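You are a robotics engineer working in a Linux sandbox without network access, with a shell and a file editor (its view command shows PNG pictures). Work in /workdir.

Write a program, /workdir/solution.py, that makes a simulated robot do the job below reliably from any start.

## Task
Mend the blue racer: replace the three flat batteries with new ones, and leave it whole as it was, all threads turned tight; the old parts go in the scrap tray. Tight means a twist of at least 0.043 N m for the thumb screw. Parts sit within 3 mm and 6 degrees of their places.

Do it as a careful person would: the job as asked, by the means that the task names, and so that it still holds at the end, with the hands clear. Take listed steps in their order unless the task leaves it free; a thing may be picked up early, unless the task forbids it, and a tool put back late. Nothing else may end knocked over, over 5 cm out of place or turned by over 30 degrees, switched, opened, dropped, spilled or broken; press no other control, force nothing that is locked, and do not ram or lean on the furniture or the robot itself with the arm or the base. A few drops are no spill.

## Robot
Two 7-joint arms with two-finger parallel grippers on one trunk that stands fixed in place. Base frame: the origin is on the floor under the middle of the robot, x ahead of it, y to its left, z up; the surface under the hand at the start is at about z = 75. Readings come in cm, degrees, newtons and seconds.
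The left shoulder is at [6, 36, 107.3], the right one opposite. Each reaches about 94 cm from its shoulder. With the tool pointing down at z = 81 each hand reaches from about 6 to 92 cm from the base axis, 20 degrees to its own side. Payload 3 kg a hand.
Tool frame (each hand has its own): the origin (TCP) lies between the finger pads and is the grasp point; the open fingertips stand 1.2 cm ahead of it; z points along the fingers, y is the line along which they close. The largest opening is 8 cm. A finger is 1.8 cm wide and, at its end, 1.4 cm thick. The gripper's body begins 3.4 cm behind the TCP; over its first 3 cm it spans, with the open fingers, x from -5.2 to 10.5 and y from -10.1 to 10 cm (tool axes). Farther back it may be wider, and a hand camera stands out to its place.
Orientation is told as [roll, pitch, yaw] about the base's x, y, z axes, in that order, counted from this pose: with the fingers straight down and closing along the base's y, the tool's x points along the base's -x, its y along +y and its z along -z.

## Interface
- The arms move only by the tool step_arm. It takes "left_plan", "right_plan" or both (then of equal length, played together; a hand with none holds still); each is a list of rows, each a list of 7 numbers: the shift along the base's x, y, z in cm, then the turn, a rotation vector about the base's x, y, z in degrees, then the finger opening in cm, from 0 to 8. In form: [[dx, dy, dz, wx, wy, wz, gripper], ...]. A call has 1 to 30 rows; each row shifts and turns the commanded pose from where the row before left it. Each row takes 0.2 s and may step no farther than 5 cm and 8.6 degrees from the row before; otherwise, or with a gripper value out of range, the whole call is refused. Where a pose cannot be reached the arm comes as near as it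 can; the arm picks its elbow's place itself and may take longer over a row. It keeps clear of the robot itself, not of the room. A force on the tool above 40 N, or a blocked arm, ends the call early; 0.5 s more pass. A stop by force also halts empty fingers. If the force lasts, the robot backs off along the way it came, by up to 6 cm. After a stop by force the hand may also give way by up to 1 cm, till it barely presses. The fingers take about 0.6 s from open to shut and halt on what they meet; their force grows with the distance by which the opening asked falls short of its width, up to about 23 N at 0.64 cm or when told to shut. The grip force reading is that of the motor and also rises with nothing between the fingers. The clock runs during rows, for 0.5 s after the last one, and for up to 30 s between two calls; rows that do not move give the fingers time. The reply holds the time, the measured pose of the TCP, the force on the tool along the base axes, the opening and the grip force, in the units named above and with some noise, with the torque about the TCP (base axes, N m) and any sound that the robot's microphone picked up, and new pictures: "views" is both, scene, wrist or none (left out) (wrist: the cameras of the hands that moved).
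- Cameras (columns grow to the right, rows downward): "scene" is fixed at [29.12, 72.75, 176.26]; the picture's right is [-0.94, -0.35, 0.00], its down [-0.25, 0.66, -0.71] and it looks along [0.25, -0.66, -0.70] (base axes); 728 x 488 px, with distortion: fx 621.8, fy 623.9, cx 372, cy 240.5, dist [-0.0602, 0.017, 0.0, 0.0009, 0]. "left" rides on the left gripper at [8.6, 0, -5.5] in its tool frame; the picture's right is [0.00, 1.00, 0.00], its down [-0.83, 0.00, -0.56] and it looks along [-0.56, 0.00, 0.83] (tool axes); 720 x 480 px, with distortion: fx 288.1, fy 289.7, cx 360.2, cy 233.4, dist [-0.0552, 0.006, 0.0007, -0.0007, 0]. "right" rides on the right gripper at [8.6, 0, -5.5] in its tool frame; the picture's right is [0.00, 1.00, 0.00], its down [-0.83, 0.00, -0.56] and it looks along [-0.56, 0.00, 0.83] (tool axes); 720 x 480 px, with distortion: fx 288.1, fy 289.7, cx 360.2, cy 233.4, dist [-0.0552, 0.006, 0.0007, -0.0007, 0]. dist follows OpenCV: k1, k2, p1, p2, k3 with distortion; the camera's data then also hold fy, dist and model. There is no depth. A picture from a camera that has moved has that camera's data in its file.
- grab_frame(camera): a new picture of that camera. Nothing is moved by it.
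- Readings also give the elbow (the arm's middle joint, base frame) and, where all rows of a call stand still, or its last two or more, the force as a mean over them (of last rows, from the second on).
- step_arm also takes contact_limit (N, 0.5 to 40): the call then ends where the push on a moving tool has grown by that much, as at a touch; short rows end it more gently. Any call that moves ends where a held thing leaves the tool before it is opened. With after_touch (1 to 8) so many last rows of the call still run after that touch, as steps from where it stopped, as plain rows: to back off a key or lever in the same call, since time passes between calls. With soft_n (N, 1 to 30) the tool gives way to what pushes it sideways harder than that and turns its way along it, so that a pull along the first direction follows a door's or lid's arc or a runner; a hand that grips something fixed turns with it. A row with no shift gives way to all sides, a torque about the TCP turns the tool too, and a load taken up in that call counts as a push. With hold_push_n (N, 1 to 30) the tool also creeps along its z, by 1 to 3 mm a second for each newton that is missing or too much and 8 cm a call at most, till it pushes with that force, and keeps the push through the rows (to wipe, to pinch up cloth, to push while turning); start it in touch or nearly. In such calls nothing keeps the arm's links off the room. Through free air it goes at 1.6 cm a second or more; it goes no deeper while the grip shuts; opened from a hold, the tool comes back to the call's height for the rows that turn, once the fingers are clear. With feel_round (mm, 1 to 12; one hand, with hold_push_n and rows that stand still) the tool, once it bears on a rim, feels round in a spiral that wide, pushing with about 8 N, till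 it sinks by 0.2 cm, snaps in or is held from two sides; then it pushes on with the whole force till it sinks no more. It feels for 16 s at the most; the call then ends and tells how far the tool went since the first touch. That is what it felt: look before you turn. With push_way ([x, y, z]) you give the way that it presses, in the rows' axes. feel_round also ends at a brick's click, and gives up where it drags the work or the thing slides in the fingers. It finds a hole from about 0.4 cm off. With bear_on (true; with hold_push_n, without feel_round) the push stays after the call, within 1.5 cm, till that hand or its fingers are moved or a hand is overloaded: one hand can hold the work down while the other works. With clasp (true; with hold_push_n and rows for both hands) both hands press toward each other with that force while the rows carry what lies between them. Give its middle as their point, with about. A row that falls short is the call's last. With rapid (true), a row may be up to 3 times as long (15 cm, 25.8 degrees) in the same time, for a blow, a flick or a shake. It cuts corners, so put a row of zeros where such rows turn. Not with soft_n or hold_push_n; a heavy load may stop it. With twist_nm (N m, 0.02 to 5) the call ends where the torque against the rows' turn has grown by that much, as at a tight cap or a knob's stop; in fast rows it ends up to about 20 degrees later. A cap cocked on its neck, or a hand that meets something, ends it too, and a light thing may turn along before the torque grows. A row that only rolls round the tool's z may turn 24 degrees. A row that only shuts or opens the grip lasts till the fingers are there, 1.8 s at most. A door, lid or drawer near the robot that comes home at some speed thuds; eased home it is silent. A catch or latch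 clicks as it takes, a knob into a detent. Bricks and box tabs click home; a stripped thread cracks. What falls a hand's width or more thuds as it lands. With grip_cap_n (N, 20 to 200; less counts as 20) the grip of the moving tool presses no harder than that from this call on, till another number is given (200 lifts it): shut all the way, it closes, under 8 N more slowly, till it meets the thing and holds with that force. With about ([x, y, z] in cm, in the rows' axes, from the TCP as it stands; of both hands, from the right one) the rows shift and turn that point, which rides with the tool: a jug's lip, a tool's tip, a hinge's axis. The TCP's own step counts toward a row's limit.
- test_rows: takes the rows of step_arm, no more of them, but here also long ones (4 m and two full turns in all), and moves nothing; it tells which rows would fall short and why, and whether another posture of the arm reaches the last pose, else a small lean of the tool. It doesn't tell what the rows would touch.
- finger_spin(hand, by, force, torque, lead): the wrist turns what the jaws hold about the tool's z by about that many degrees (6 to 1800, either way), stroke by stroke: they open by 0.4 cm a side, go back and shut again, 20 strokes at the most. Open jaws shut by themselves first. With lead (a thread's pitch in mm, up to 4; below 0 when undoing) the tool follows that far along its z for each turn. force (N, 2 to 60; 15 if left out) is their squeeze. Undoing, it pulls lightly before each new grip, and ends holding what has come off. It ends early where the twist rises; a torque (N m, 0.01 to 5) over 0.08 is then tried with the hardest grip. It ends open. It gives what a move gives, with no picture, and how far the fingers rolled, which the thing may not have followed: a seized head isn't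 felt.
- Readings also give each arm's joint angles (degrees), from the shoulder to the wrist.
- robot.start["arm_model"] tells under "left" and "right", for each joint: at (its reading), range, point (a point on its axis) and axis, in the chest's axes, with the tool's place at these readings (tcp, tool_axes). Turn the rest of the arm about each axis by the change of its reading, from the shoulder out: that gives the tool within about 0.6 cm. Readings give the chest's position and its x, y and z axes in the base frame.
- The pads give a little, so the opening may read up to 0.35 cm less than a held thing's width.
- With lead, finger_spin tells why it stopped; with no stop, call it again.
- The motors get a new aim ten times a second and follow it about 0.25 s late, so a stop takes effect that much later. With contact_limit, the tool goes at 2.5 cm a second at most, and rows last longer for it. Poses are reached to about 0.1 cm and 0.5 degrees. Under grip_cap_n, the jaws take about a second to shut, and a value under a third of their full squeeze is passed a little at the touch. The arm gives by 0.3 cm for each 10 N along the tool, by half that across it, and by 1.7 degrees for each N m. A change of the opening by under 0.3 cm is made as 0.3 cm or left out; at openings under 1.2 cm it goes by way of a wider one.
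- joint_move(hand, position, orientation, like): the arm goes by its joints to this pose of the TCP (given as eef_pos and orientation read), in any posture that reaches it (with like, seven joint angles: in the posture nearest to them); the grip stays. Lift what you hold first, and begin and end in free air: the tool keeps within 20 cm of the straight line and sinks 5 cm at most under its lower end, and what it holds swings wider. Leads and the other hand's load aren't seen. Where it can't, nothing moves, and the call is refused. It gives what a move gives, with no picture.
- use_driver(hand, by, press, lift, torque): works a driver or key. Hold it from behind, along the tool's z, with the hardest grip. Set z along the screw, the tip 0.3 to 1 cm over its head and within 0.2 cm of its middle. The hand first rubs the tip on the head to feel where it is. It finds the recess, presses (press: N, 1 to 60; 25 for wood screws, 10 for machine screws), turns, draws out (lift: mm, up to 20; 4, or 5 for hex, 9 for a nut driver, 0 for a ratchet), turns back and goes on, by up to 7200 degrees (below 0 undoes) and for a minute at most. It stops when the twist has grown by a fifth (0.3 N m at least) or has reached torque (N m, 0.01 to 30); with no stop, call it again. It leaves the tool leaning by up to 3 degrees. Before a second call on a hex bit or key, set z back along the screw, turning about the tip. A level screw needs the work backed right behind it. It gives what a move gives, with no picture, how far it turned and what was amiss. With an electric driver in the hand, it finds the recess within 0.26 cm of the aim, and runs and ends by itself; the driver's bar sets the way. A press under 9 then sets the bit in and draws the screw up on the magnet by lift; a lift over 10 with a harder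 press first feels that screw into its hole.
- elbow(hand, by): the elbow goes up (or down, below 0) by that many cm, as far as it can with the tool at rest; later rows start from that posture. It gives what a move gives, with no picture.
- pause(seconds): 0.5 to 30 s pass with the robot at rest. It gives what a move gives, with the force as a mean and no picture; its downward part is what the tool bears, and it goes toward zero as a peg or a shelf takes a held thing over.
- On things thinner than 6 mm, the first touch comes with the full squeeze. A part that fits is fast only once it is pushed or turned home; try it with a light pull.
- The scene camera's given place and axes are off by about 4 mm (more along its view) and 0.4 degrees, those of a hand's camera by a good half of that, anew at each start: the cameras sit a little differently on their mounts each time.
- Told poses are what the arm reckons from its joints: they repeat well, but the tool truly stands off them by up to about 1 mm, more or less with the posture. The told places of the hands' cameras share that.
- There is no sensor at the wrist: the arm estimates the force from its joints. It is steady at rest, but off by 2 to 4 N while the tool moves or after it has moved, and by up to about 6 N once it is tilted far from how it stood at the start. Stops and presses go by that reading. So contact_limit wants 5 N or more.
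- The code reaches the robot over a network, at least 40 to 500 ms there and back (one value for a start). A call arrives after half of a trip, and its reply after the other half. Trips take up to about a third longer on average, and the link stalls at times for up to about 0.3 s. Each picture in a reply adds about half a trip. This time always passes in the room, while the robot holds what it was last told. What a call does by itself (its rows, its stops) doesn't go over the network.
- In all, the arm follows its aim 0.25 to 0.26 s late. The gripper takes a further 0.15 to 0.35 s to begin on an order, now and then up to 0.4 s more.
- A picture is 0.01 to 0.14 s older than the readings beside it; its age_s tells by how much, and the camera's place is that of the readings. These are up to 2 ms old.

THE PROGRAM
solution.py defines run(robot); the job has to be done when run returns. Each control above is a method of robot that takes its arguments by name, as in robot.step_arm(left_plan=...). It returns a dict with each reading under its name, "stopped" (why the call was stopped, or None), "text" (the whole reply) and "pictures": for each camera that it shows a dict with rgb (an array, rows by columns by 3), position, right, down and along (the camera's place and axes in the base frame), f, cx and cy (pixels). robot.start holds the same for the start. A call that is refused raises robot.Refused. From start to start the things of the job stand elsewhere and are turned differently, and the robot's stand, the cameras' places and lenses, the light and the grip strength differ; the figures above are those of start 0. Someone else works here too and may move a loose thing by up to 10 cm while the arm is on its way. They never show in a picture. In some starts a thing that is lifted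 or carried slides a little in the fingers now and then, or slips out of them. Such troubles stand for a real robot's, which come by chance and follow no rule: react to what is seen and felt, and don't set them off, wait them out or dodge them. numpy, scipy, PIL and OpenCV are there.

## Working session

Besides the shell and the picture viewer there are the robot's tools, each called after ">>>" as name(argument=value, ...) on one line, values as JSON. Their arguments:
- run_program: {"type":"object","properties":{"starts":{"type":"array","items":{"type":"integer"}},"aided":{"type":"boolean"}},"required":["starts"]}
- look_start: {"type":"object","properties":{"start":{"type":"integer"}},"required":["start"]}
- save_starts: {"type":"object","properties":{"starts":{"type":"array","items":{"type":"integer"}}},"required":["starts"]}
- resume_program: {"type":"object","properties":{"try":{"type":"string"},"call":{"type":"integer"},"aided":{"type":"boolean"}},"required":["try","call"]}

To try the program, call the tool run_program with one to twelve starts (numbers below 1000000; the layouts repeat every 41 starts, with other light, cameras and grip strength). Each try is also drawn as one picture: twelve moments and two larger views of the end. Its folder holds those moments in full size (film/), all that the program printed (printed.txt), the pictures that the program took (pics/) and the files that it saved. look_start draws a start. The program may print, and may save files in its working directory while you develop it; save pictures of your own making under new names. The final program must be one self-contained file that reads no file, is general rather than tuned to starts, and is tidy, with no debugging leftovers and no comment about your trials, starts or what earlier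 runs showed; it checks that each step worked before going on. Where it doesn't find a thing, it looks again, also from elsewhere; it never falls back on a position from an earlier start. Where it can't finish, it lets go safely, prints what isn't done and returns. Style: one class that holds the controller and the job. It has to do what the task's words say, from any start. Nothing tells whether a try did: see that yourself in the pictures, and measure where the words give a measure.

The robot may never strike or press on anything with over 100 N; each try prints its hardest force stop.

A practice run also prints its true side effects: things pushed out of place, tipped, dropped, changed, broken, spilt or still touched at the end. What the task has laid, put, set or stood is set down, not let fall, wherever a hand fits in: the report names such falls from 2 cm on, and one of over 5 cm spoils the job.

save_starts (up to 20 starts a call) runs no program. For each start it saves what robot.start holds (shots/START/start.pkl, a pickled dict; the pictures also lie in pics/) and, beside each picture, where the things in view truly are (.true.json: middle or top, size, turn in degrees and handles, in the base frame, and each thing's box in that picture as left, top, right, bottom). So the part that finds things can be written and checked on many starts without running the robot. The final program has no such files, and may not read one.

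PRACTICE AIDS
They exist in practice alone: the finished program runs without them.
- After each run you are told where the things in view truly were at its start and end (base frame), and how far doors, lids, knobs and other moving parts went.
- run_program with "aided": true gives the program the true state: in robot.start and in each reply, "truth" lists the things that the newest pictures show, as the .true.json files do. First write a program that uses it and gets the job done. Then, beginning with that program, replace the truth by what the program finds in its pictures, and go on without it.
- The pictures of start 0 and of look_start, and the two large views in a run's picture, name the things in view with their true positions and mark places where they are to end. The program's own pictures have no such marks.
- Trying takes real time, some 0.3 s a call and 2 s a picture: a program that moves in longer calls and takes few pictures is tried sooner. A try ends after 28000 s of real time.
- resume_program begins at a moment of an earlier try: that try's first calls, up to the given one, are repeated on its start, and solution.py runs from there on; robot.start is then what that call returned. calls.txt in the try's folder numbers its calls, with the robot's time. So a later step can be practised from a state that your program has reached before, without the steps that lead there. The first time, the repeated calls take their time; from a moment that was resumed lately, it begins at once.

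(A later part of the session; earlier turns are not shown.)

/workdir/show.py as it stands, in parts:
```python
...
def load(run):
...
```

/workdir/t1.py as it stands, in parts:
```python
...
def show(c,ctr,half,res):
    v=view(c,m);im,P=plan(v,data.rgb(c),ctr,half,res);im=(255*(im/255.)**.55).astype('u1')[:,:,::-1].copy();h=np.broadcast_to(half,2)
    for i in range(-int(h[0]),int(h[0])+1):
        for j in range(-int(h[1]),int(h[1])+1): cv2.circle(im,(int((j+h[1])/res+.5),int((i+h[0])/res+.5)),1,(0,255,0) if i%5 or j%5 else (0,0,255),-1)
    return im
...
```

```bash
cd /workdir && cat show.py | head -40; grep -E "^STEP|CAR|CAL|PRINT|HEAD|RECOG|PLAN" runs/055_start83/log.txt | sed 's/  */ /g; s/, /,/g' | cut -c1-130 | tail -62 | head -50
```

```text
"""python3 show.py run pattern [max] [half] [zoom]: overlays of fits"""
import sys,pickle,re,glob,os,cv2,numpy as np
import final as F
def load(run):
    views,fits=pickle.load(open(f'runs/{run}/fits.pkl','rb'))
    files=sorted(glob.glob(f'runs/{run}/pics/*.png'),key=lambda f:int(os.path.basename(f).split('_')[0]))
    first={h:[f for f in files if os.path.basename(f)==f'000_{h}.png'] for h in F.SIDE};rest=[f for f in files if not os.path.basename(f).startswith('000_')];k=0
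    for v in views:
        v.clear=np.unpackbits(v.clear).reshape(480,720)
        if v.call<=0 or (v.st=='survey' and abs(v.told_at-views[v.hand=='right'].told_at).max()<1): v.file=(first[v.hand] or [None])[0]
        else: v.file=rest[k];k+=1
    return views,fits
def ready(v):
    if not hasattr(v,'log'): v.rgb=cv2.imread(v.file)[:,:,::-1].copy();v.log=cv2.GaussianBlur(np.log(v.rgb.astype('f4')+8),(0,0),.7)
    return v
def draw(v,parts,frames,half=100,zoom=2,text=''):
    ready(v);c=F.project(v,F.place(frames[-1],np.mean([p.mean(0) for p,_ in parts],0))).round().astype(int);im=(255*(v.rgb/255.)**.55).astype('u1')[:,:,::-1].copy()
    im[cv2.Canny(v.clear*255,50,100)>0]=(255,0,255)
    im=cv2.warpAffine(im,np.array([[zoom,0,(half-c[0])*zoom+(zoom-1)/2],[0,zoom,(half-c[1])*zoom+(zoom-1)/2]],float),(int(2*half*zoom),)*2,flags=cv2.INTER_CUBIC)
    for T,col in zip(frames[::-1],((0,255,0),(0,0,255))):
        for P,w in parts:
            o=F.outline(v,T,P,np.eye(3))
            if o:
                for p in o[0][::(1 if col[1] else 3)]: cv2.circle(im,tuple(((p-c+half)*zoom+(zoom-1)/2).round().astype(int).tolist()),1,col,-1)
    cv2.putText(im,text,(3,14),0,.45,(0,255,255));return im
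def sheet(ims,cols,f='v/a.png'):
    ims=ims+[0*ims[0]]*(-len(ims)%cols);cv2.imwrite(f,np.vstack([np.hstack(ims[i:i+cols]) for i in range(0,len(ims),cols)]))
np.set_printoptions(suppress=True,linewidth=200,precision=2)
if __name__=='__main__':
    views,fits=load(sys.argv[1]);a=sys.argv[3:]+[None]*3;half=int(a[1] or 110);zoom=float(a[2] or 1.6)
    ims=[draw(views[n],parts,[f0,f1],half,zoom,f'{n} {st} {m:.2f}') for st,ns,parts,f0,f1,m,*_ in fits for n in ns[:1] if re.search(sys.argv[2],f'{st} #{n}#')][:int(a[0] or 15)]
    sheet(ims,int(1800/ims[0].shape[1]))
 PLAN the thumb screw right [78.31,-4.27,85.21,90.0,0.0] cost 0.5 (0.5,0,0,0)
 CAR True [78.24,1.99,83.16,89.89,-0.0]
 CAR True [78.27,1.96,83.16,89.89,-0.0]
STEP 4 remove_cover
 PLAN the cover left [78.24,1.99,84.53,-90.11,0.0] cost 1.7 (0.33,0,0,0)
STEP 5 <lambda>
 PLAN a flat battery left [78.23,-0.4,84.63,-90.11,-4.0] cost 14.6 (-0.37,90,0,0)
STEP 6 <lambda>
 PLAN a flat battery left [78.24,1.99,84.63,-90.11,0.0] cost 13.4 (-0.37,90,0,0)
STEP 7 <lambda>
 PLAN a flat battery left [78.24,4.49,84.63,-90.11,0.0] cost 16.7 (-0.37,90,0,0)
STEP 8 read_bay
STEP 9 <lambda>
 PLAN a new battery right [69.35,-22.3,78.56,-90.11,0.0] cost 3.1 (0.4,90,0.08,0)
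 CAR True [78.28,1.86,83.16,89.66,-0.0]
 CAR True [78.28,1.93,83.16,89.66,-0.0]
STEP 10 <lambda>
 PLAN a new battery right [69.36,-18.5,78.56,89.89,0.0] cost 0.7 (0.4,90,0.08,0)
 CAR True [78.29,1.93,83.16,89.66,-0.0]
 CAR True [78.29,1.95,83.16,89.66,-0.0]
STEP 11 <lambda>
 PLAN a new battery right [69.37,-14.75,78.56,89.89,-4.0] cost 2.5 (0.4,90,0.08,0)
 CAR True [78.24,2.06,83.16,89.66,-0.0]
 CAR True [78.26,2.16,83.16,89.66,-0.0]
STEP 12 refit_cover
 PLAN the cover left [81.79,23.21,77.81,-89.9,0.0] cost 1.9 (0.33,0,0,0)
STEP 13 start_screw
 PLAN the thumb screw right [66.77,-8.82,79.03,45.0,0.0] cost 1.5 (0.5,0,0,0)
 CAR True [77.93,1.63,83.16,89.66,-0.0]
 CAR True [78.05,1.61,83.16,89.66,-0.0]
 HEAD 1.94
PRINT c559 the fingers have missed the screw
 PLAN the thumb screw right [77.92,-4.63,85.25,75.0,0.0] cost 0.4 (0.5,0,0,0)
 CAR False [78.13,1.46,83.16,89.66,-0.0]
PRINT c586 the thumb screw left the fingers
 RECOGNISE the thumb screw 19 0.74 [-11,11,3,-90,0] err [-0.02,0.16,-0.0]
 PLAN the thumb screw right [67.29,-10.08,86.77,75.0,0.0] cost 0.2 (0.5,0,0,0)
PRINT c608 the hand met something on its way
PRINT c610 the hand met something on its way
 RECOGNISE the thumb screw 19 0.80 [-10,10,3,-90,0] err [-0.02,0.08,-0.06]
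 PLAN the thumb screw right [67.59,-8.65,86.71,75.0,0.0] cost 0.2 (0.5,0,0,0)
PRINT c638 the hand met something on its way
PRINT c640 the hand met something on its way
 RECOGNISE the thumb screw 19 0.75 [-10,10,3,-90,0] err [0.04,0.12,-0.07]
 PLAN the thumb screw right [67.75,-8.32,86.7,75.0,0.0] cost 0.2 (0.5,0,0,0)
PRINT c669 the hand met something on its way
PRINT c671 the hand met something on its way
 RECOGNISE the thumb screw 19 0.00 0 err 0 TRUE [[-8,10,2]]
 RECOGNISE the thumb screw 19 0.00 0 err 0 TRUE [[-8,10,2]]
 RECOGNISE the thumb screw 19 0.00 0 err 0 TRUE [[-8,10,2]]
```

```bash
cd /workdir && f=runs/055_start83/log.txt; awk '/^STEP 12/{f=1} /^STEP 13/{f=0} f' $f | grep -v "fit see_grasp" | sed 's/  */ /g; s/, /,/g; s/stopped in row.*force on the tool change/STOP/' | cut -c1-150 | tail -32; echo ...; awk '/^c531 /{f=1} /^c590 /{f=0} f' $f | grep -v "fit see_grasp" | sed 's/  */ /g; s/, /,/g; s/stopped in row.*force on the tool change/STOP/' | cut -c1-150
```

```text
c419 723.3 l settle<reach_for<take [81.85,23.15,77.76] [0.0,0.0,-89.8] Fz 0.5 Mz -0.32 w 7.25 j [7,2,-79] 
c420 724.2 l settle<reach_for<take [81.88,23.24,77.77] [0.0,0.0,-89.8] Fz 0.6 Mz -0.32 w 7.25 j [7,2,-79] 
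c421 725.2 l settle<reach_for<take [81.86,23.15,77.77] [0.0,0.0,-89.8] Fz 0.5 Mz -0.27 w 7.25 j [7,2,-79] 
c422 726.2 l settle<reach_for<take [81.86,23.16,77.77] [0.0,0.0,-89.8] Fz 0.5 Mz -0.28 w 7.25 j [7,2,-79] 
c423 728.5 l close_on<pick<take [81.88,23.25,77.88] [0.0,0.0,-89.8] Fz -0.2 Mz -0.35 w 5.85 j [7,2,-79] 
c424 PIC left
 GRASP the cover [0.15,-0.0,-0.89,-179.98,0.44] err ([-0.06,-0.14,0.01],-90.0,0)
c425 730.2 l pick<take<refit_cover [81.87,23.23,79.41] [0.0,0.0,-89.8] Fz 0.2 Mz -0.28 w 5.85 j [7,2,-79] 
c426 731.8 l carry<travel<insert [81.81,23.2,84.32] [0.0,0.0,-89.8] Fz 0.0 Mz -0.16 w 5.85 j [7,3,-78] 
c427 733.0 l carry<travel<insert [78.44,23.32,84.34] [0.0,0.0,-90.3] Fz 0.6 Mz -0.17 w 5.85 j [7,3,-78] 
c428 734.2 l carry<travel<insert [78.48,23.26,87.12] [0.0,0.0,-90.3] Fz -0.6 Mz -0.17 w 5.85 j [8,2,-79] 
c429 736.8 l carry<travel<insert [78.29,2.28,87.14] [0.0,0.0,-90.3] Fz 0.1 Mz -0.13 w 5.85 j [23,4,-64] 
c430 737.7 l descend<insert<refit_cover [78.28,2.31,86.8] [0.0,0.0,-90.3] Fz 0.8 Mz -0.23 w 5.85 j [23,4,-64] 
c431 PIC left
 GRASP the cover [0.15,-0.0,-0.89,-179.98,0.44] err ([-0.07,-0.18,-0.07],-90.0,0)
c432 739.0 l settle<lower<insert [78.34,2.26,85.79] [0.0,0.0,-90.3] Fz -0.1 Mz -0.26 w 5.85 j [23,4,-64] 
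c433 740.0 l settle<lower<insert [78.33,2.27,85.77] [0.0,0.0,-90.3] Fz -0.2 Mz -0.26 w 5.85 j [23,4,-64] 
c434 741.0 l settle<lower<insert [78.28,2.29,85.87] [0.0,0.0,-90.3] Fz 0.0 Mz -0.18 w 5.85 j [23,4,-64] 
c435 741.9 l settle<lower<insert [78.27,2.29,85.88] [0.0,0.0,-90.3] Fz -0.1 Mz -0.19 w 5.85 j [23,4,-64] 
c436 746.1 l touch<lower<insert [78.34,2.29,84.67] [0.1,-0.4,-90.3] Fz 8.7 Mz -0.21 w 5.87 j [22,4,-64] 
 LOWER the cover 0.14
c437 747.1 l insert<refit_cover [78.29,2.31,84.92] [0.0,0.0,-90.3] Fz -0.4 Mz -0.06 w 5.85 j [23,4,-64] 
c438 PIC left
 GRASP the cover [0.15,-0.0,-0.89,-179.98,0.44] err ([-0.06,-0.18,-0.05],-90.0,2)
c439 748.3 l settle<lower<insert [78.32,2.4,85.84] [0.0,0.0,-90.3] Fz 0.3 Mz -0.27 w 5.85 j [22,4,-64] 
c440 749.3 l settle<lower<insert [78.32,2.4,85.82] [0.0,0.0,-90.3] Fz 0.3 Mz -0.27 w 5.85 j [23,4,-64] 
c441 750.3 l settle<lower<insert [78.32,2.4,85.83] [0.0,0.0,-90.3] Fz 0.3 Mz -0.27 w 5.85 j [22,4,-64] 
c442 751.2 l settle<lower<insert [78.27,2.53,85.8] [0.0,0.0,-90.3] Fz -0.1 Mz -0.23 w 5.85 j [22,4,-64] 
c443 755.4 l touch<lower<insert [78.33,2.5,84.62] [0.1,-0.1,-90.3] Fz 7.0 Mz -0.21 w 5.85 j [22,4,-64] 
 LOWER the cover 0.09
c444 757.4 l release<refit_cover [78.33,2.51,84.62] [0.0,-0.1,-90.3] Fz 0.0 Mz -0.22 w 7.34 j [22,4,-64] 
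c445 758.8 l release<refit_cover [78.31,2.53,87.18] [0.0,-0.1,-90.3] Fz 0.5 Mz -0.12 w 7.34 j [22,4,-64] 
...
c531 PIC right
 fit centre_on_head<start_screw [98] m 0.97 d [-0.1,-0.09,-0.0,-0.0,-0.0]
c532 877.8 r descend<centre_on_head<start_screw [78.09,-4.27,87.45] [0.1,-0.2,-21.1] Fz 0.2 Mz -0.08 w 3.01 j [20,5,46] 
c533 PIC right
 fit centre_on_head<start_screw [99] m 0.9 d [0.25,-0.21,0.0,0.0,0.0]
c534 881.6 r surround_head<start_screw [78.02,-4.45,86.61] [0.2,0.0,68.9] Fz 0.6 Mz -0.05 w 2.61 j [13,18,-39] 
c535 883.0 r descend<surround_head<start_screw [78.1,-4.42,85.55] [0.2,0.1,68.8] Fz -0.2 Mz 0.03 w 2.61 j [14,18,-38] 
c536 885.0 r strokes<start_screw [78.11,-4.45,85.49] [0.1,0.2,-147.3] Fz 0.7 Mz 0.0 w 2.61 j [5,35,-177] 
c537 889.0 r strokes<start_screw [78.13,-4.4,85.49] [0.0,0.1,-75.4] Fz 0.9 Mz 0.05 w 1.51 j [25,-3,97] 
c538 892.9 r strokes<start_screw [78.09,-4.46,85.51] [0.0,-0.1,-147.1] Fz 0.7 Mz 0.0 w 2.61 j [5,37,-176] 
c539 897.1 r strokes<start_screw [78.09,-4.38,85.56] [-0.1,0.1,-75.2] Fz 0.9 Mz -0.04 w 1.51 j [25,-3,97] 
c540 900.7 r strokes<start_screw [78.11,-4.37,85.57] [0.0,0.1,-147.2] Fz 0.9 Mz -0.01 w 2.61 j [5,37,-176] 
c541 904.7 r strokes<start_screw [78.11,-4.42,85.48] [0.2,0.0,-75.5] Fz 1.4 Mz -0.12 w 1.51 j [25,-2,98] 
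c542 908.6 r strokes<start_screw [78.06,-4.44,85.45] [0.1,-0.2,-147.2] Fz 0.6 Mz 0.01 w 2.63 j [6,35,-177] 
c543 912.8 r strokes<start_screw [78.1,-4.41,85.47] [0.1,-0.1,-75.3] Fz 0.1 Mz -0.1 w 1.49 j [24,-1,98] 
c544 916.4 r strokes<start_screw [78.1,-4.42,85.49] [-0.1,0.0,-147.1] Fz 1.0 Mz -0.16 w 2.59 j [5,36,-177] 
c545 920.4 r strokes<start_screw [78.09,-4.4,85.47] [0.0,0.0,-75.2] Fz 0.9 Mz -0.09 w 1.53 j [25,-3,97] 
c546 924.1 r strokes<start_screw [78.07,-4.45,85.45] [0.0,0.2,-147.4] Fz 0.0 Mz -0.06 w 2.63 j [5,37,-176] 
c547 928.1 r strokes<start_screw [78.1,-4.42,85.52] [-0.1,-0.1,-75.6] Fz 0.2 Mz 0.02 w 1.49 j [25,-3,98] 
c548 929.5 r start_screw [78.1,-4.43,85.52] [-0.1,-0.1,-75.6] Fz 0.3 Mz 0.02 w 2.59 j [25,-3,98] 
c549 930.4 r start_screw [78.11,-4.41,87.02] [-0.1,-0.1,-75.6] Fz -0.2 Mz 0.04 w 2.59 j [25,-3,98] 
c550 935.2 r feel_head<start_screw [78.09,-4.47,87.24] [-0.1,0.1,68.8] Fz 0.6 Mz 0.01 w 2.59 j [13,19,-38] 
c551 937.6 r feel_head<start_screw [78.1,-4.46,86.75] [-0.1,0.1,68.7] Fz 1.2 Mz 0.2 w 0.0 j [13,19,-38] 
c552 939.8 r touch<feel_head<start_screw [78.1,-4.45,86.3] [-0.1,0.1,68.7] Fz 2.5 Mz 0.08 w 0.0 j [13,19,-38] STOPd 
c553 940.8 r feel_head<start_screw [78.07,-4.46,87.47] [-0.1,0.1,68.7] Fz -0.4 Mz -0.1 w 0.0 j [13,19,-38] 
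 HEAD 1.94
c554 942.6 r surround_head<start_screw [78.11,-4.38,86.84] [0.0,0.1,68.7] Fz 0.9 Mz 0.08 w 2.59 j [13,19,-38] 
c555 944.0 r descend<surround_head<start_screw [78.09,-4.46,85.54] [-0.1,0.1,68.7] Fz 0.3 Mz 0.07 w 2.59 j [13,19,-38] 
c556 945.9 r strokes<start_screw [78.04,-4.48,85.51] [0.1,0.1,-147.4] Fz 0.3 Mz -0.08 w 2.59 j [5,36,-176] 
c557 949.9 r strokes<start_screw [78.13,-4.49,85.65] [-0.1,-0.1,-75.6] Fz 3.6 Mz -0.27 w 1.49 j [25,-3,98] 
c558 953.9 r strokes<start_screw [78.14,-4.3,85.84] [-0.1,0.3,-146.6] Fz 6.0 Mz 0.07 w 2.61 j [5,37,-177] 
c559 958.2 r strokes<start_screw [78.06,-4.22,86.09] [0.3,0.0,-75.0] Fz 10.1 Mz -0.13 w 0.0 j [25,-3,97] 
PRINT c559 the fingers have missed the screw
c560 959.8 r clear_hand [78.05,-4.23,86.09] [0.2,0.0,-74.8] Fz 0.2 Mz -0.09 w 0.79 j [25,-3,97] 
c561 961.4 r clear_hand [78.06,-4.45,88.62] [0.2,0.0,-75.3] Fz -1.1 Mz -0.12 w 0.79 j [25,-3,97] 
 PLAN the thumb screw right [77.92,-4.63,85.25,75.0,0.0] cost 0.4 (0.5,0,0,0)
c562 967.0 r travel<reach_for<take [77.95,-4.7,88.65] [-0.1,0.2,75.0] Fz 0.0 Mz 0.0 w 2.9 j [13,18,-45] 
c563 PIC right
 fit see<sight [100] m 0.99 d [0.32,0.3,0.0,0.0,-0.0]
 SEE the thumb screw True [78.33,-3.99,84.55,89.66,-0.0] err ([-0.07,0.01,0.07],37.0,0)
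c564 968.5 r descend<reach_for<take [78.27,-4.28,87.59] [-0.2,0.2,75.0] Fz 1.2 Mz -0.06 w 2.9 j [14,18,-45] 
c565 PIC right
 fit see<sight [101] m 0.96 d [-0.01,-0.04,-0.0,-0.0,-0.0]
 SEE the thumb screw True [78.33,-4.03,84.54,89.66,-0.0] err ([-0.07,-0.03,0.07],37.0,0)
c566 969.8 r settle<reach_for<take [78.25,-4.3,86.67] [-0.1,0.2,75.0] Fz 0.7 Mz 0.09 w 2.9 j [14,17,-45] 
c567 970.8 r settle<reach_for<take [78.2,-4.39,86.78] [-0.1,0.2,75.0] Fz -0.3 Mz -0.04 w 2.9 j [14,17,-45] 
c568 971.7 r settle<reach_for<take [78.2,-4.39,86.76] [-0.1,0.2,75.0] Fz -0.3 Mz -0.04 w 2.9 j [14,17,-45] 
c569 972.7 r settle<reach_for<take [78.24,-4.31,86.68] [-0.1,0.2,75.0] Fz 0.6 Mz 0.1 w 2.9 j [14,17,-45] 
c570 975.1 r reach_for<take<stand_screw [78.28,-4.35,85.26] [-0.1,0.2,75.0] Fz 1.1 Mz 0.06 w 2.9 j [14,17,-45] 
c571 976.0 r settle<reach_for<take [78.28,-4.34,85.27] [-0.1,0.2,75.0] Fz 1.1 Mz 0.06 w 2.9 j [14,17,-45] 
c572 977.0 r settle<reach_for<take [78.28,-4.34,85.27] [-0.1,0.2,75.0] Fz 1.1 Mz 0.07 w 2.9 j [14,17,-45] 
c573 978.0 r settle<reach_for<take [78.16,-4.37,85.23] [-0.1,0.2,75.0] Fz 1.4 Mz 0.03 w 2.9 j [14,17,-45] 
c574 979.0 r settle<reach_for<take [78.24,-4.38,85.24] [-0.1,0.2,75.0] Fz 1.1 Mz 0.0 w 2.9 j [14,17,-45] 
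c575 981.3 r close_on<pick<take [78.25,-4.38,85.23] [-0.1,0.2,75.0] Fz 1.2 Mz 0.01 w 1.51 j [14,17,-45] 
c576 PIC right
 GRASP the thumb screw [0.36,0.0,-0.67,-0.0,-0.14] err ([-0.06,-0.04,0.08],37.0,0)
c577 983.0 r pick<take<stand_screw [78.21,-4.37,86.86] [-0.2,0.3,75.0] Fz -3.0 Mz -0.04 w 1.49 j [14,17,-45] 
c578 984.0 r carry<travel<insert [78.2,-4.37,87.26] [-0.2,0.2,75.0] Fz -3.3 Mz -0.16 w 1.51 j [14,17,-45] 
c579 986.0 r carry<travel<insert [66.71,-9.3,87.26] [0.0,-0.1,44.9] Fz -4.0 Mz -0.07 w 1.51 j [10,15,-13] 
c580 PIC right
 GRASP the thumb screw [0.36,0.0,-0.53,-0.0,0.01] err ([-0.24,-0.14,0.26],0.0,6)
 fit see_car<insert [103] m 0.33 d [0.04,-0.33,-0.0,-0.0,-0.0]
 CAR False [78.13,1.46,83.16,89.66,-0.0]
c581 987.5 r carry<travel<look_round [66.61,-9.25,91.17] [0.2,0.1,45.0] Fz -3.2 Mz -0.21 w 1.49 j [9,16,-14] 
c582 989.5 r carry<travel<look_round [63.84,-9.01,91.2] [-0.1,0.0,0.3] Fz -2.0 Mz 0.08 w 1.55 j [17,8,28] 
c583 PIC right
 GRASP the thumb screw [0.36,0.0,-0.53,-0.0,0.01] err ([-0.0,0.09,0.3],-47.0,31)
c584 992.8 r carry<travel<look_round [66.76,-11.95,91.13] [0.3,0.1,89.7] Fz -2.8 Mz -0.09 w 1.49 j [0,24,-58] 
c585 PIC right
 GRASP the thumb screw [0.36,0.0,-0.53,-0.0,0.01] err ([0.05,0.01,0.53],40.0,30)
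c586 995.1 r carry<travel<look_round [68.28,-10.42,91.14] [0.2,0.1,134.4] Fz 0.5 Mz 0.02 w 0.0 j [-4,31,-98] stopped in row 7 (right hand): the held t
PRINT c586 the thumb screw left the fingers
c587 996.5 r clear_hand [68.28,-10.43,91.13] [0.2,0.1,134.4] Fz 0.5 Mz 0.02 w 0.79 j [-4,31,-98] 
c588 997.3 r clear_hand [68.28,-10.43,91.13] [0.2,0.1,134.4] Fz 0.4 Mz 0.02 w 0.79 j [-4,31,-98] 
c589 999.2 r look_over<search<stand_screw [68.28,-10.43,91.13] [0.2,0.1,134.4] Fz 0.5 Mz 0.01 w 7.99 j [-4,31,-98] 
```

```bash
cd /workdir && python3 - <<'E'
import cv2,numpy as np
d='runs/055_start83/pics/'
fs=['431_left','438_left','462_right','531_right','533_right','563_right']
ims=[]
for f in fs:
    im=cv2.imread(d+f+'.png');im=(255*(im/255.)**.6).astype('u1');im=cv2.resize(im,(600,400));cv2.putText(im,f,(5,20),0,.6,(0,255,255),2);ims.append(im)
cv2.imwrite('v/a.png',np.vstack([np.hstack(ims[:3]),np.hstack(ims[3:])]))
E
grep -E "^c4(0[0-9]|1[0-8]) |LOWER a new|SEE" runs/055_start83/log.txt | sed 's/  */ /g; s/, /,/g; s/stopped in row.*force on the tool change/STOP/' | cut -c1-140 | sed -n '/c400/,/c418/p'
```

```text
c400 687.3 r touch<lower<insert [78.33,4.46,84.73] [0.0,-15.9,89.4] Fz 1.2 Mz 0.0 w 4.97 j [12,37,-58] STOP 
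 LOWER a new battery 0.17
c401 688.9 r release<fill [78.33,4.46,84.72] [0.1,-15.9,89.4] Fz 1.3 Mz -0.02 w 5.76 j [13,37,-59] 
c402 690.2 r release<fill [78.23,4.45,87.67] [0.1,-15.9,89.4] Fz 0.6 Mz -0.21 w 5.76 j [12,37,-58] 
c403 PIC right
 SEE a new battery True [78.24,4.76,83.06,-0.24,0.0] err ([0.04,0.16,0.06],-91.0,8)
c404 693.8 r press_home<fill [78.18,4.66,86.02] [0.1,-16.0,89.4] Fz 1.0 Mz 0.03 w 0.0 j [12,37,-58] 
c405 697.6 r touch<press_home<fill [78.26,4.59,85.04] [0.1,-15.9,89.4] Fz 1.4 Mz -0.09 w 0.0 j [13,36,-58] STOP 
c406 698.6 r press_home<fill [78.25,4.6,86.54] [0.1,-15.9,89.4] Fz 0.8 Mz -0.16 w 0.0 j [12,37,-58] 
c407 700.6 r park<use<reach_for [78.25,4.54,96.98] [0.0,-16.0,89.4] Fz -0.1 Mz -0.11 w 0.0 j [17,36,-59] 
c408 705.1 r park<use<reach_for [47.96,-46.99,108.05] [-0.2,-0.2,0.1] Fz 0.1 Mz -0.04 w 0.0 j [-43,26,-23] 
c409 706.6 r park<use<reach_for [47.96,-47.01,108.09] [-0.2,-0.1,0.2] Fz -0.1 Mz 0.01 w 0.0 j [-20,5,-16] 
c410 711.1 l travel<reach_for<take [81.8,23.19,88.65] [0.0,0.0,-89.9] Fz -0.3 Mz -0.3 w 7.25 j [7,2,-79] 
c411 PIC left
 SEE the cover True [81.83,23.12,76.95,90.37,0.2] err ([0.03,-0.13,0.05],-90.0,0)
c412 715.7 l descend<reach_for<take [81.84,23.13,80.07] [0.0,0.0,-89.8] Fz 1.4 Mz -0.13 w 7.25 j [7,2,-79] 
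c413 PIC left
 SEE the cover True [81.81,23.19,76.95,90.1,0.2] err ([0.01,-0.06,0.05],-90.0,0)
c414 716.9 l settle<reach_for<take [81.85,23.14,79.33] [0.0,0.0,-89.8] Fz 0.9 Mz -0.21 w 7.25 j [7,2,-79] 
c415 718.0 l settle<reach_for<take [81.86,23.18,79.35] [0.0,0.0,-89.9] Fz 0.9 Mz -0.16 w 7.25 j [7,2,-79] 
c416 719.0 l settle<reach_for<take [81.88,23.23,79.24] [0.0,0.0,-89.8] Fz 0.3 Mz -0.17 w 7.25 j [7,2,-79] 
c417 719.9 l settle<reach_for<take [81.85,23.14,79.37] [0.0,0.0,-89.8] Fz 0.7 Mz -0.14 w 7.25 j [7,2,-79] 
c418 722.3 l reach_for<take<refit_cover [81.86,23.15,77.72] [0.0,0.0,-89.8] Fz 1.4 Mz -0.25 w 7.25 j [7,2,-79] [ WARN:0@0.027] global loadsave.cpp:275 findDecoder imread_('runs/055_start83/pics/431_left.png'): can't open/read file: check file path/integrity
Traceback (most recent call last):
  File "<stdin>", line 6, in <module>
TypeError: unsupported operand type(s) for /: 'NoneType' and 'float'
```

View /workdir/v/a.png

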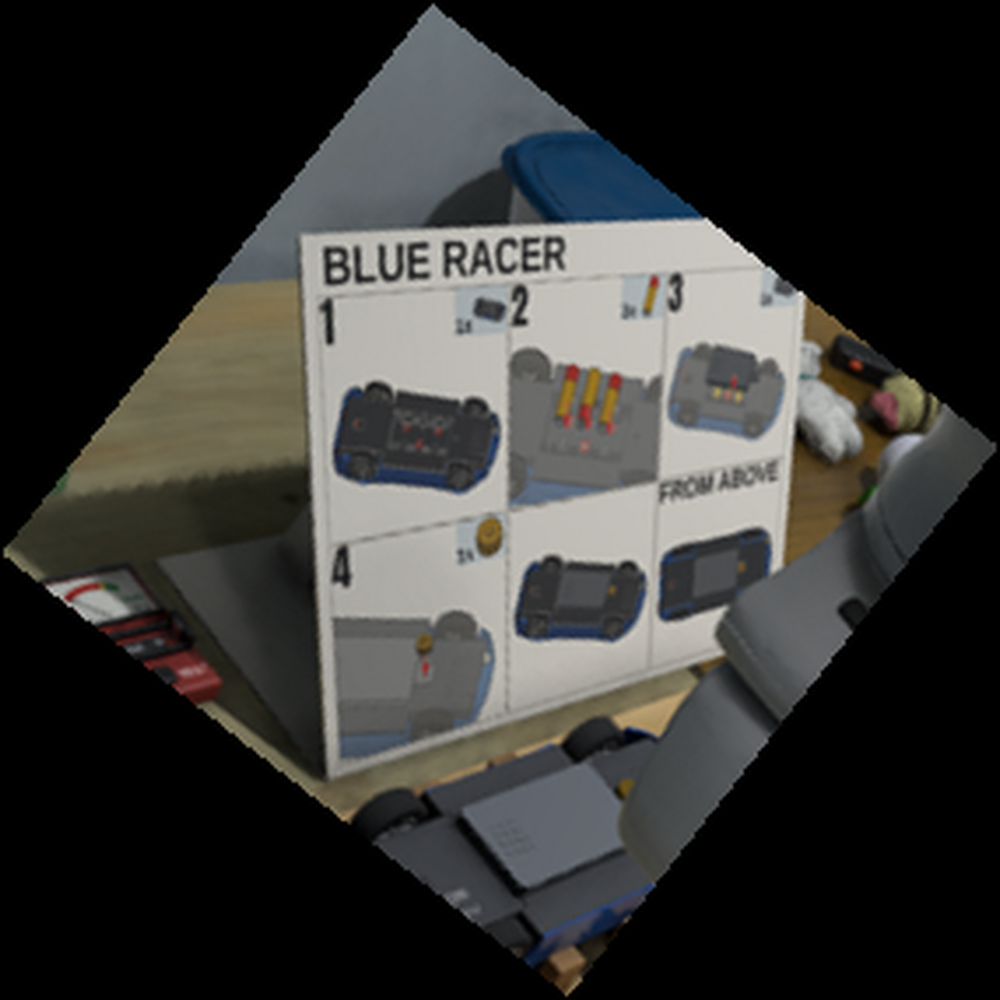

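```bash
cd /workdir && python3 - <<'E'
import cv2,numpy as np,show
views,fits=show.load('055_start83')
ims=[]
for v in views:
    if v.call in (403,431,462,531,533,563):
        im=cv2.imread(v.file);im=(255*(im/255.)**.55).astype('u1')[100:440,130:590];im=cv2.resize(im,(600,444));cv2.putText(im,str(v.call),(5,20),0,.6,(0,255,255),2);ims.append(im)
        print(v.call,[(t['name'],t['centre'],t['yaw'],t['tilt']) for t in v.truth if t['name'] in('blue racer','cell cover','battery job board')])
cv2.imwrite('v/a.png',np.vstack([np.hstack(ims[:3]),np.hstack(ims[3:])]))
for v in views:
    if 300<v.call<570:
        t=[(t['centre'],t['yaw'],t['tilt']) for t in v.truth if t['name'] in('blue racer',)]
        if t and t!=globals().get('l'): print(v.call,t);l=t
E
```

```text
403 [('cell cover', [81.8, 22.3, 76.9], -90.0, 0), ('blue racer', [78.3, 1.9, 80.5], -90.0, 0), ('battery job board', [75.5, 2.0, 78.6], -90.0, 0)]
431 [('cell cover', [78.3, 1.4, 86.0], -90.0, 0), ('blue racer', [78.3, 1.9, 80.5], -90.0, 0), ('battery job board', [75.5, 2.0, 78.6], -90.0, 0)]
462 [('cell cover', [78.3, 1.6, 83.8], -90.0, 2), ('blue racer', [78.3, 1.9, 80.5], -90.0, 0), ('battery job board', [75.5, 2.0, 78.6], -90.0, 0)]
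531 [('cell cover', [78.4, 1.7, 83.9], -90.0, 2), ('blue racer', [78.3, 1.9, 80.5], -90.0, 0), ('battery job board', [75.5, 2.0, 78.6], -90.0, 0)]
533 [('cell cover', [78.4, 1.7, 83.9], -90.0, 2), ('blue racer', [78.3, 1.9, 80.5], -90.0, 0), ('battery job board', [75.5, 2.0, 78.6], -90.0, 0)]
563 [('cell cover', [78.4, 2.2, 83.6], -91.0, 0), ('blue racer', [78.4, 1.8, 80.5], -90.0, 0), ('battery job board', [75.5, 2.0, 78.6], -90.0, 0)]
304 [([78.3, 1.9, 80.5], -90.0, 0)]
563 [([78.4, 1.8, 80.5], -90.0, 0)]
```

View /workdir/v/a.png

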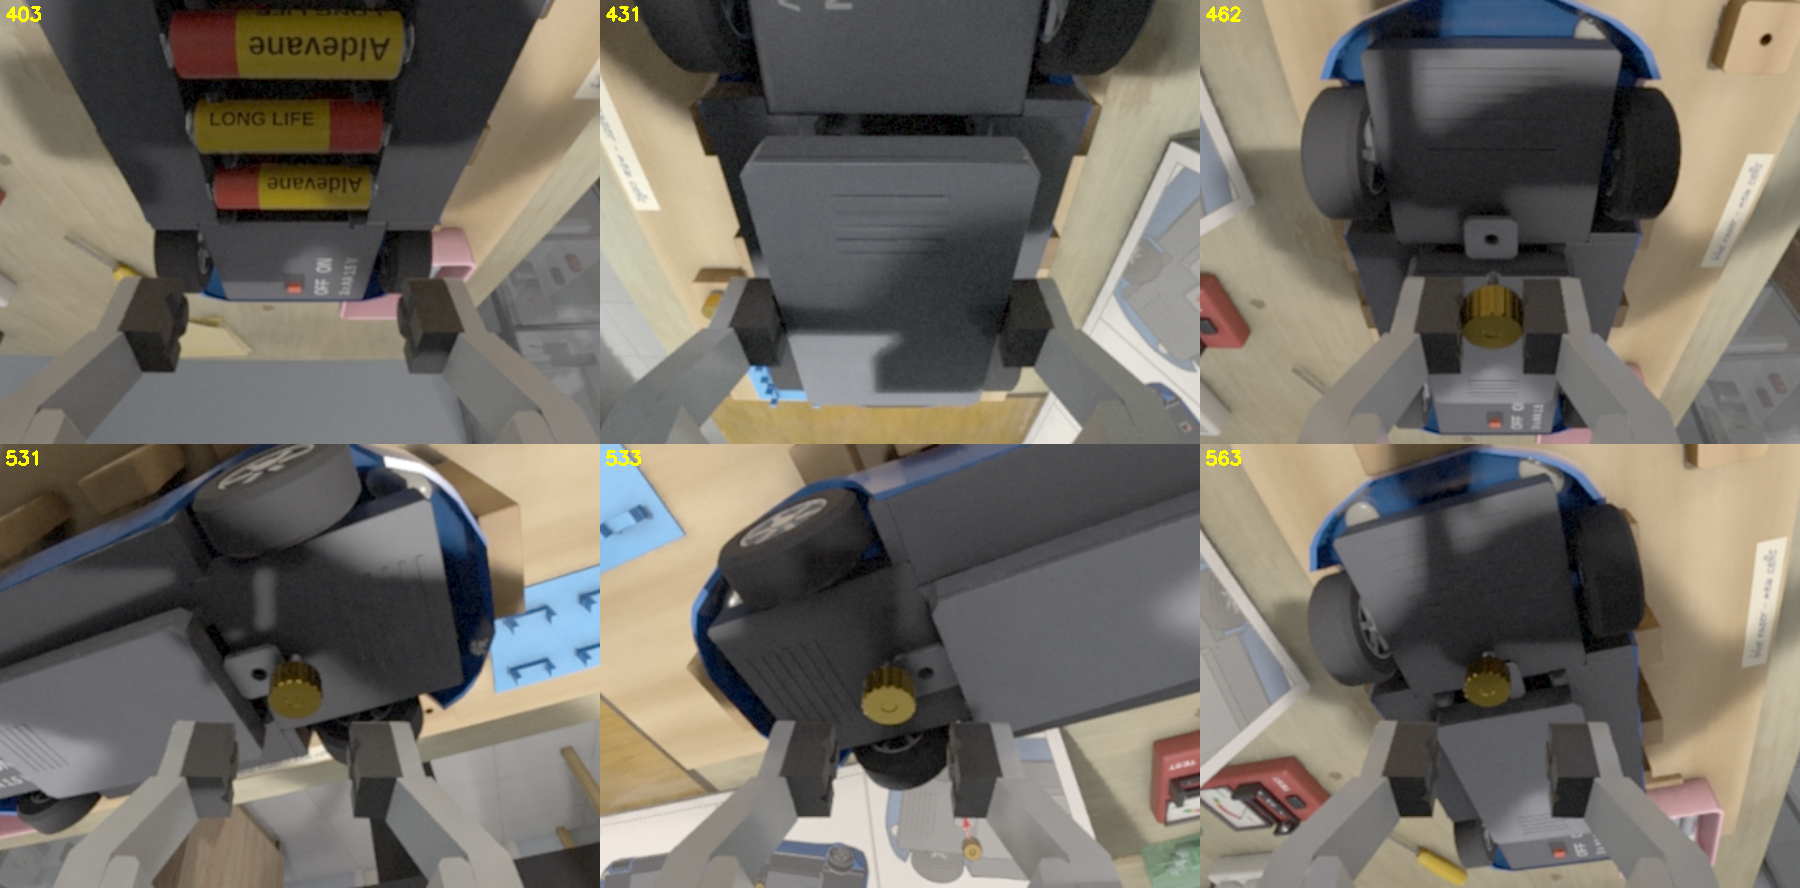

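```bash
cd /workdir && python3 - <<'E'
import glob,re
for d in sorted(glob.glob('runs/04[1348]_*')+glob.glob('runs/05[045]_*')):
    L=open(d+'/log.txt').read()
    i=L.find('refit_cover\n');j=L.find('start_screw\n')
    if i<0: continue
    s=L[i:j]
    o=re.findall(r'touch<lower<insert (\[[^\]]*\]) (\[[^\]]*\]) Fz (\S+)([^\n]*)\n\s+LOWER the cover (\S+)',s)
    g=re.findall(r'GRASP the cover [^\n]*err \((\[[^\]]*\])',s)
    t=re.findall(r'fit see_car<insert \S+ m (\S+) d \[([^,]*), ([^,]*),',L[j:])
    n=len(re.findall('LOWER the thumb screw',L[j:]))
    print(d[5:].replace('_start',':'),[(x[4],x[2],'S' if 'snap' in x[3] else '', 'C' if 'click' in x[3] else '') for x in o],g[-1:] ,t[:2],n)
E
```

```text
041:10 [('-0.03', '3.1', 'S', '')] ['[-0.03, -0.07, -0.01]'] [('1.0', '-0.01', '-0.15'), ('1.0', '0.02', '0.02')] 1
041:28 [('-0.01', '8.0', 'S', '')] ['[-0.08, 0.02, -0.06]'] [('1.0', '0.05', '-0.08'), ('1.0', '0.0', '0.03')] 1
041:29 [('0.03', '7.0', 'S', '')] ['[-0.02, -0.07, -0.03]'] [('1.0', '-0.05', '-0.09'), ('1.0', '0.05', '-0.01')] 1
041:30 [('0.05', '8.4', 'S', '')] ['[0.01, -0.13, 0.01]'] [('1.0', '0.02', '0.06'), ('1.0', '-0.01', '-0.01')] 1
041:31 [('0.17', '12.6', '', ''), ('-0.0', '10.1', 'S', '')] ['[-0.15, -0.04, 0.08]'] [('1.0', '0.02', '0.0'), ('1.0', '0.0', '-0.06')] 1
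041:32 [('0.01', '7.1', 'S', '')] ['[-0.0, 0.01, 0.01]'] [('1.0', '-0.04', '-0.06'), ('1.0', '-0.02', '0.02')] 1
041:33 [('0.03', '6.6', 'S', '')] ['[-0.1, 0.03, 0.12]'] [('1.0', '0.0', '-0.05'), ('1.0', '0.04', '-0.01')] 2
041:34 [('0.02', '7.1', 'S', '')] ['[-0.05, 0.12, -0.02]'] [('1.0', '0.01', '0.07'), ('1.0', '-0.02', '-0.02')] 1
041:35 [('0.01', '7.5', 'S', '')] ['[-0.0, -0.13, 0.04]'] [('1.0', '0.01', '-0.19'), ('1.0', '-0.03', '0.03')] 1
041:36 [('0.19', '10.9', '', ''), ('-0.02', '8.0', 'S', '')] ['[-0.02, 0.07, 0.02]'] [('1.0', '0.01', '-0.01'), ('1.0', '0.01', '0.01')] 1
043:37 [('0.01', '8.8', 'S', '')] ['[-0.0, 0.07, 0.02]'] [('1.0', '-0.0', '-0.13'), ('1.0', '-0.04', '0.01')] 1
043:38 [('0.19', '7.1', '', ''), ('0.19', '9.9', '', ''), ('-0.08', '4.8', 'S', '')] ['[-0.0, -0.2, -0.12]'] [('1.0', '-0.06', '-0.1'), ('1.0', '-0.03', '-0.01')] 1
043:39 [('0.16', '7.5', '', ''), ('0.16', '8.4', '', ''), ('-0.03', '7.4', 'S', '')] ['[-0.14, 0.08, -0.01]'] [('1.0', '0.01', '-0.16'), ('1.0', '-0.0', '-0.05')] 1
043:40 [('-0.09', '6.6', 'S', '')] ['[-0.01, 0.14, -0.09]'] [('1.0', '0.01', '-0.06'), ('1.0', '-0.01', '-0.01')] 1
043:42 [('0.04', '8.3', 'S', '')] ['[0.11, -0.15, 0.1]'] [('1.0', '-0.15', '-0.04'), ('1.0', '-0.02', '-0.02')] 1
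043:43 [('-0.14', '4.4', 'S', '')] ['[-0.04, 0.14, -0.09]'] [('1.0', '-0.04', '0.01'), ('1.0', '0.02', '-0.02')] 1
043:44 [('0.19', '9.2', '', ''), ('0.0', '6.4', 'S', '')] ['[-0.01, -0.1, -0.02]'] [('1.0', '0.13', '0.02'), ('1.0', '0.0', '-0.01')] 1
043:45 [('0.15', '9.5', '', ''), ('-0.05', '8.0', 'S', '')] ['[-0.09, 0.1, -0.11]'] [('1.0', '0.04', '-0.0'), ('1.0', '0.03', '-0.02')] 2
043:46 [('0.04', '6.3', 'S', '')] ['[-0.07, -0.05, 0.01]'] [('1.0', '-0.02', '-0.03'), ('1.0', '0.0', '0.01')] 1
043:47 [] [] [] 0
043:48 [('0.01', '4.9', 'S', '')] ['[-0.01, 0.14, -0.04]'] [('1.0', '-0.1', '-0.03'), ('1.0', '0.0', '-0.03')] 1
043:49 [('0.23', '9.0', '', ''), ('0.27', '11.7', '', ''), ('-0.01', '8.4', 'S', '')] ['[-0.05, -0.0, -0.03]'] [('1.0', '0.06', '-0.12'), ('1.0', '-0.01', '-0.01')] 1
044:47 [('-0.06', '9.0', 'S', '')] ['[0.0, 0.03, -0.07]'] [('1.0', '-0.04', '-0.01'), ('1.0', '-0.02', '0.0')] 2
048:53 [('0.2', '9.9', '', ''), ('0.01', '7.9', 'S', '')] ['[0.1, 0.1, 0.06]'] [('1.0', '-0.04', '0.06'), ('1.0', '0.0', '0.0')] 1
048:54 [('0.01', '10.4', 'S', '')] ['[-0.02, 0.02, 0.01]'] [('1.0', '0.03', '-0.08'), ('0.88', '0.01', '-0.0')] 1
048:55 [('-0.01', '7.2', 'S', '')] ['[0.0, -0.02, -0.01]'] [('1.0', '-0.05', '0.04'), ('1.0', '-0.01', '-0.03')] 1
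048:56 [('0.03', '7.7', 'S', '')] ['[0.0, 0.01, 0.05]'] [('1.0', '-0.07', '-0.09'), ('1.0', '0.03', '-0.06')] 1
048:57 [('-0.03', '6.8', 'S', '')] ['[-0.03, -0.01, -0.05]'] [('1.0', '0.0', '0.05'), ('1.0', '0.02', '-0.04')] 1
048:58 [('0.02', '8.7', 'S', '')] ['[-0.0, 0.09, 0.1]'] [('1.0', '-0.05', '-0.01'), ('1.0', '0.03', '0.01')] 1
048:59 [('-0.04', '6.5', 'S', '')] ['[0.01, 0.08, -0.08]'] [('1.0', '-0.01', '-0.04'), ('1.0', '0.0', '-0.0')] 1
048:60 [('0.03', '7.1', 'S', '')] ['[0.04, -0.08, 0.02]'] [('1.0', '-0.04', '0.0'), ('1.0', '-0.02', '-0.01')] 1
048:61 [('-0.07', '6.4', 'S', '')] ['[0.12, 0.15, -0.01]'] [('1.0', '0.06', '-0.01'), ('1.0', '0.01', '-0.05')] 1
048:62 [('-0.01', '6.8', 'S', '')] ['[0.02, 0.02, 0.01]'] [('1.0', '0.03', '-0.08'), ('1.0', '0.0', '0.03')] 1
048:63 [('-0.07', '4.6', 'S', '')] ['[0.03, 0.05, -0.03]'] [('1.0', '0.02', '-0.02'), ('1.0', '0.0', '0.01')] 1
048:64 [('0.05', '8.2', 'S', '')] ['[0.04, -0.02, 0.08]'] [('1.0', '-0.01', '-0.06'), ('1.0', '-0.02', '0.02')] 1
050:205 [('-0.03', '5.3', 'S', '')] ['[-0.02, 0.1, -0.09]'] [('1.0', '0.01', '0.03'), ('1.0', '-0.03', '0.02')] 1
054:65 [('-0.01', '6.0', 'S', '')] ['[0.05, -0.01, -0.07]'] [('1.0', '-0.07', '0.03'), ('1.0', '0.02', '0.01')] 1
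054:66 [('-0.01', '6.7', 'S', '')] ['[-0.09, 0.12, -0.04]'] [('1.0', '0.01', '0.03'), ('1.0', '0.01', '-0.04')] 1
054:67 [('0.01', '8.3', 'S', '')] ['[-0.02, -0.08, -0.04]'] [('0.97', '-0.0', '-0.03'), ('1.0', '-0.0', '0.03')] 1
054:68 [('-0.03', '6.0', 'S', '')] ['[-0.02, 0.14, 0.01]'] [('1.0', '-0.03', '-0.04'), ('1.0', '0.01', '-0.04')] 1
054:69 [('0.04', '4.9', 'S', '')] ['[-0.02, -0.02, 0.02]'] [('1.0', '-0.11', '-0.08'), ('1.0', '0.02', '-0.02')] 1
054:70 [('0.0', '8.1', 'S', '')] ['[0.05, 0.12, 0.01]'] [('1.0', '-0.01', '-0.07'), ('1.0', '-0.01', '-0.02')] 1
054:71 [('-0.0', '5.0', 'S', '')] ['[0.11, -0.05, -0.01]'] [('1.0', '-0.0', '-0.01'), ('1.0', '0.01', '0.0')] 1
054:72 [('0.21', '10.3', '', ''), ('-0.01', '8.5', 'S', '')] ['[-0.12, -0.14, 0.06]'] [('1.0', '0.02', '-0.01'), ('1.0', '-0.02', '-0.0')] 1
054:73 [('-0.01', '9.4', 'S', '')] ['[-0.01, -0.02, -0.01]'] [('1.0', '-0.0', '0.03'), ('1.0', '-0.02', '0.02')] 1
054:74 [('0.02', '8.0', 'S', '')] ['[-0.01, -0.12, 0.06]'] [('1.0', '-0.02', '0.03'), ('1.0', '0.01', '-0.03')] 1
054:75 [('0.2', '11.2', '', ''), ('0.2', '10.5', '', ''), ('0.12', '9.0', '', '')] ['[0.15, -0.33, -0.02]'] [('1.0', '0.04', '0.24'), ('1.0', '-0.03', '-0.05')] 1
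054:76 [('0.0', '6.7', 'S', '')] ['[-0.05, 0.01, -0.04]'] [('1.0', '-0.04', '0.01'), ('1.0', '0.02', '0.03')] 1
055:77 [('-0.05', '3.6', 'S', '')] ['[0.03, -0.02, -0.07]'] [('1.0', '-0.07', '0.01'), ('1.0', '-0.01', '0.0')] 1
055:78 [('0.02', '8.3', 'S', '')] ['[0.08, -0.23, 0.15]'] [('1.0', '-0.05', '-0.07'), ('1.0', '-0.01', '0.02')] 1
055:79 [('-0.02', '9.6', 'S', '')] ['[0.06, -0.12, -0.01]'] [('1.0', '-0.12', '-0.13'), ('1.0', '-0.02', '-0.02')] 1
055:80 [('-0.07', '4.2', 'S', '')] ['[-0.07, -0.04, -0.02]'] [('1.0', '-0.01', '-0.06'), ('1.0', '-0.02', '-0.04')] 1
055:81 [('-0.02', '7.4', 'S', '')] ['[-0.02, 0.04, 0.02]'] [('1.0', '-0.01', '-0.07'), ('1.0', '0.0', '-0.02')] 1
055:82 [('0.22', '8.6', '', ''), ('0.0', '7.6', 'S', '')] ['[-0.05, -0.0, 0.04]'] [('1.0', '0.04', '0.09'), ('1.0', '-0.05', '-0.01')] 1
055:83 [('0.14', '8.7', '', ''), ('0.09', '7.0', '', '')] ['[-0.06, -0.18, -0.05]'] [('0.81', '-0.33', '-0.52'), ('0.81', '0.12', '-0.02')] 11
055:84 [('0.04', '8.0', 'S', '')] ['[0.01, -0.11, 0.02]'] [('1.0', '-0.02', '0.04'), ('1.0', '-0.0', '-0.01')] 1
055:85 [('0.04', '8.9', 'S', '')] ['[0.01, 0.01, 0.01]'] [('1.0', '-0.04', '-0.02'), ('1.0', '0.03', '0.03')] 1
055:86 [('0.14', '11.1', '', ''), ('0.04', '8.6', '', '')] ['[-0.06, 0.04, -0.01]'] [('1.0', '-0.08', '0.01'), ('1.0', '0.0', '-0.02')] 3
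055:87 [('-0.09', '7.8', 'S', '')] ['[-0.01, 0.14, -0.12]'] [('1.0', '0.01', '0.03'), ('1.0', '-0.01', '-0.01')] 1
055:88 [('0.13', '9.7', '', ''), ('0.02', '9.4', 'S', '')] ['[-0.01, -0.04, 0.03]'] [('1.0', '0.04', '0.04'), ('1.0', '0.02', '0.02')] 1
```

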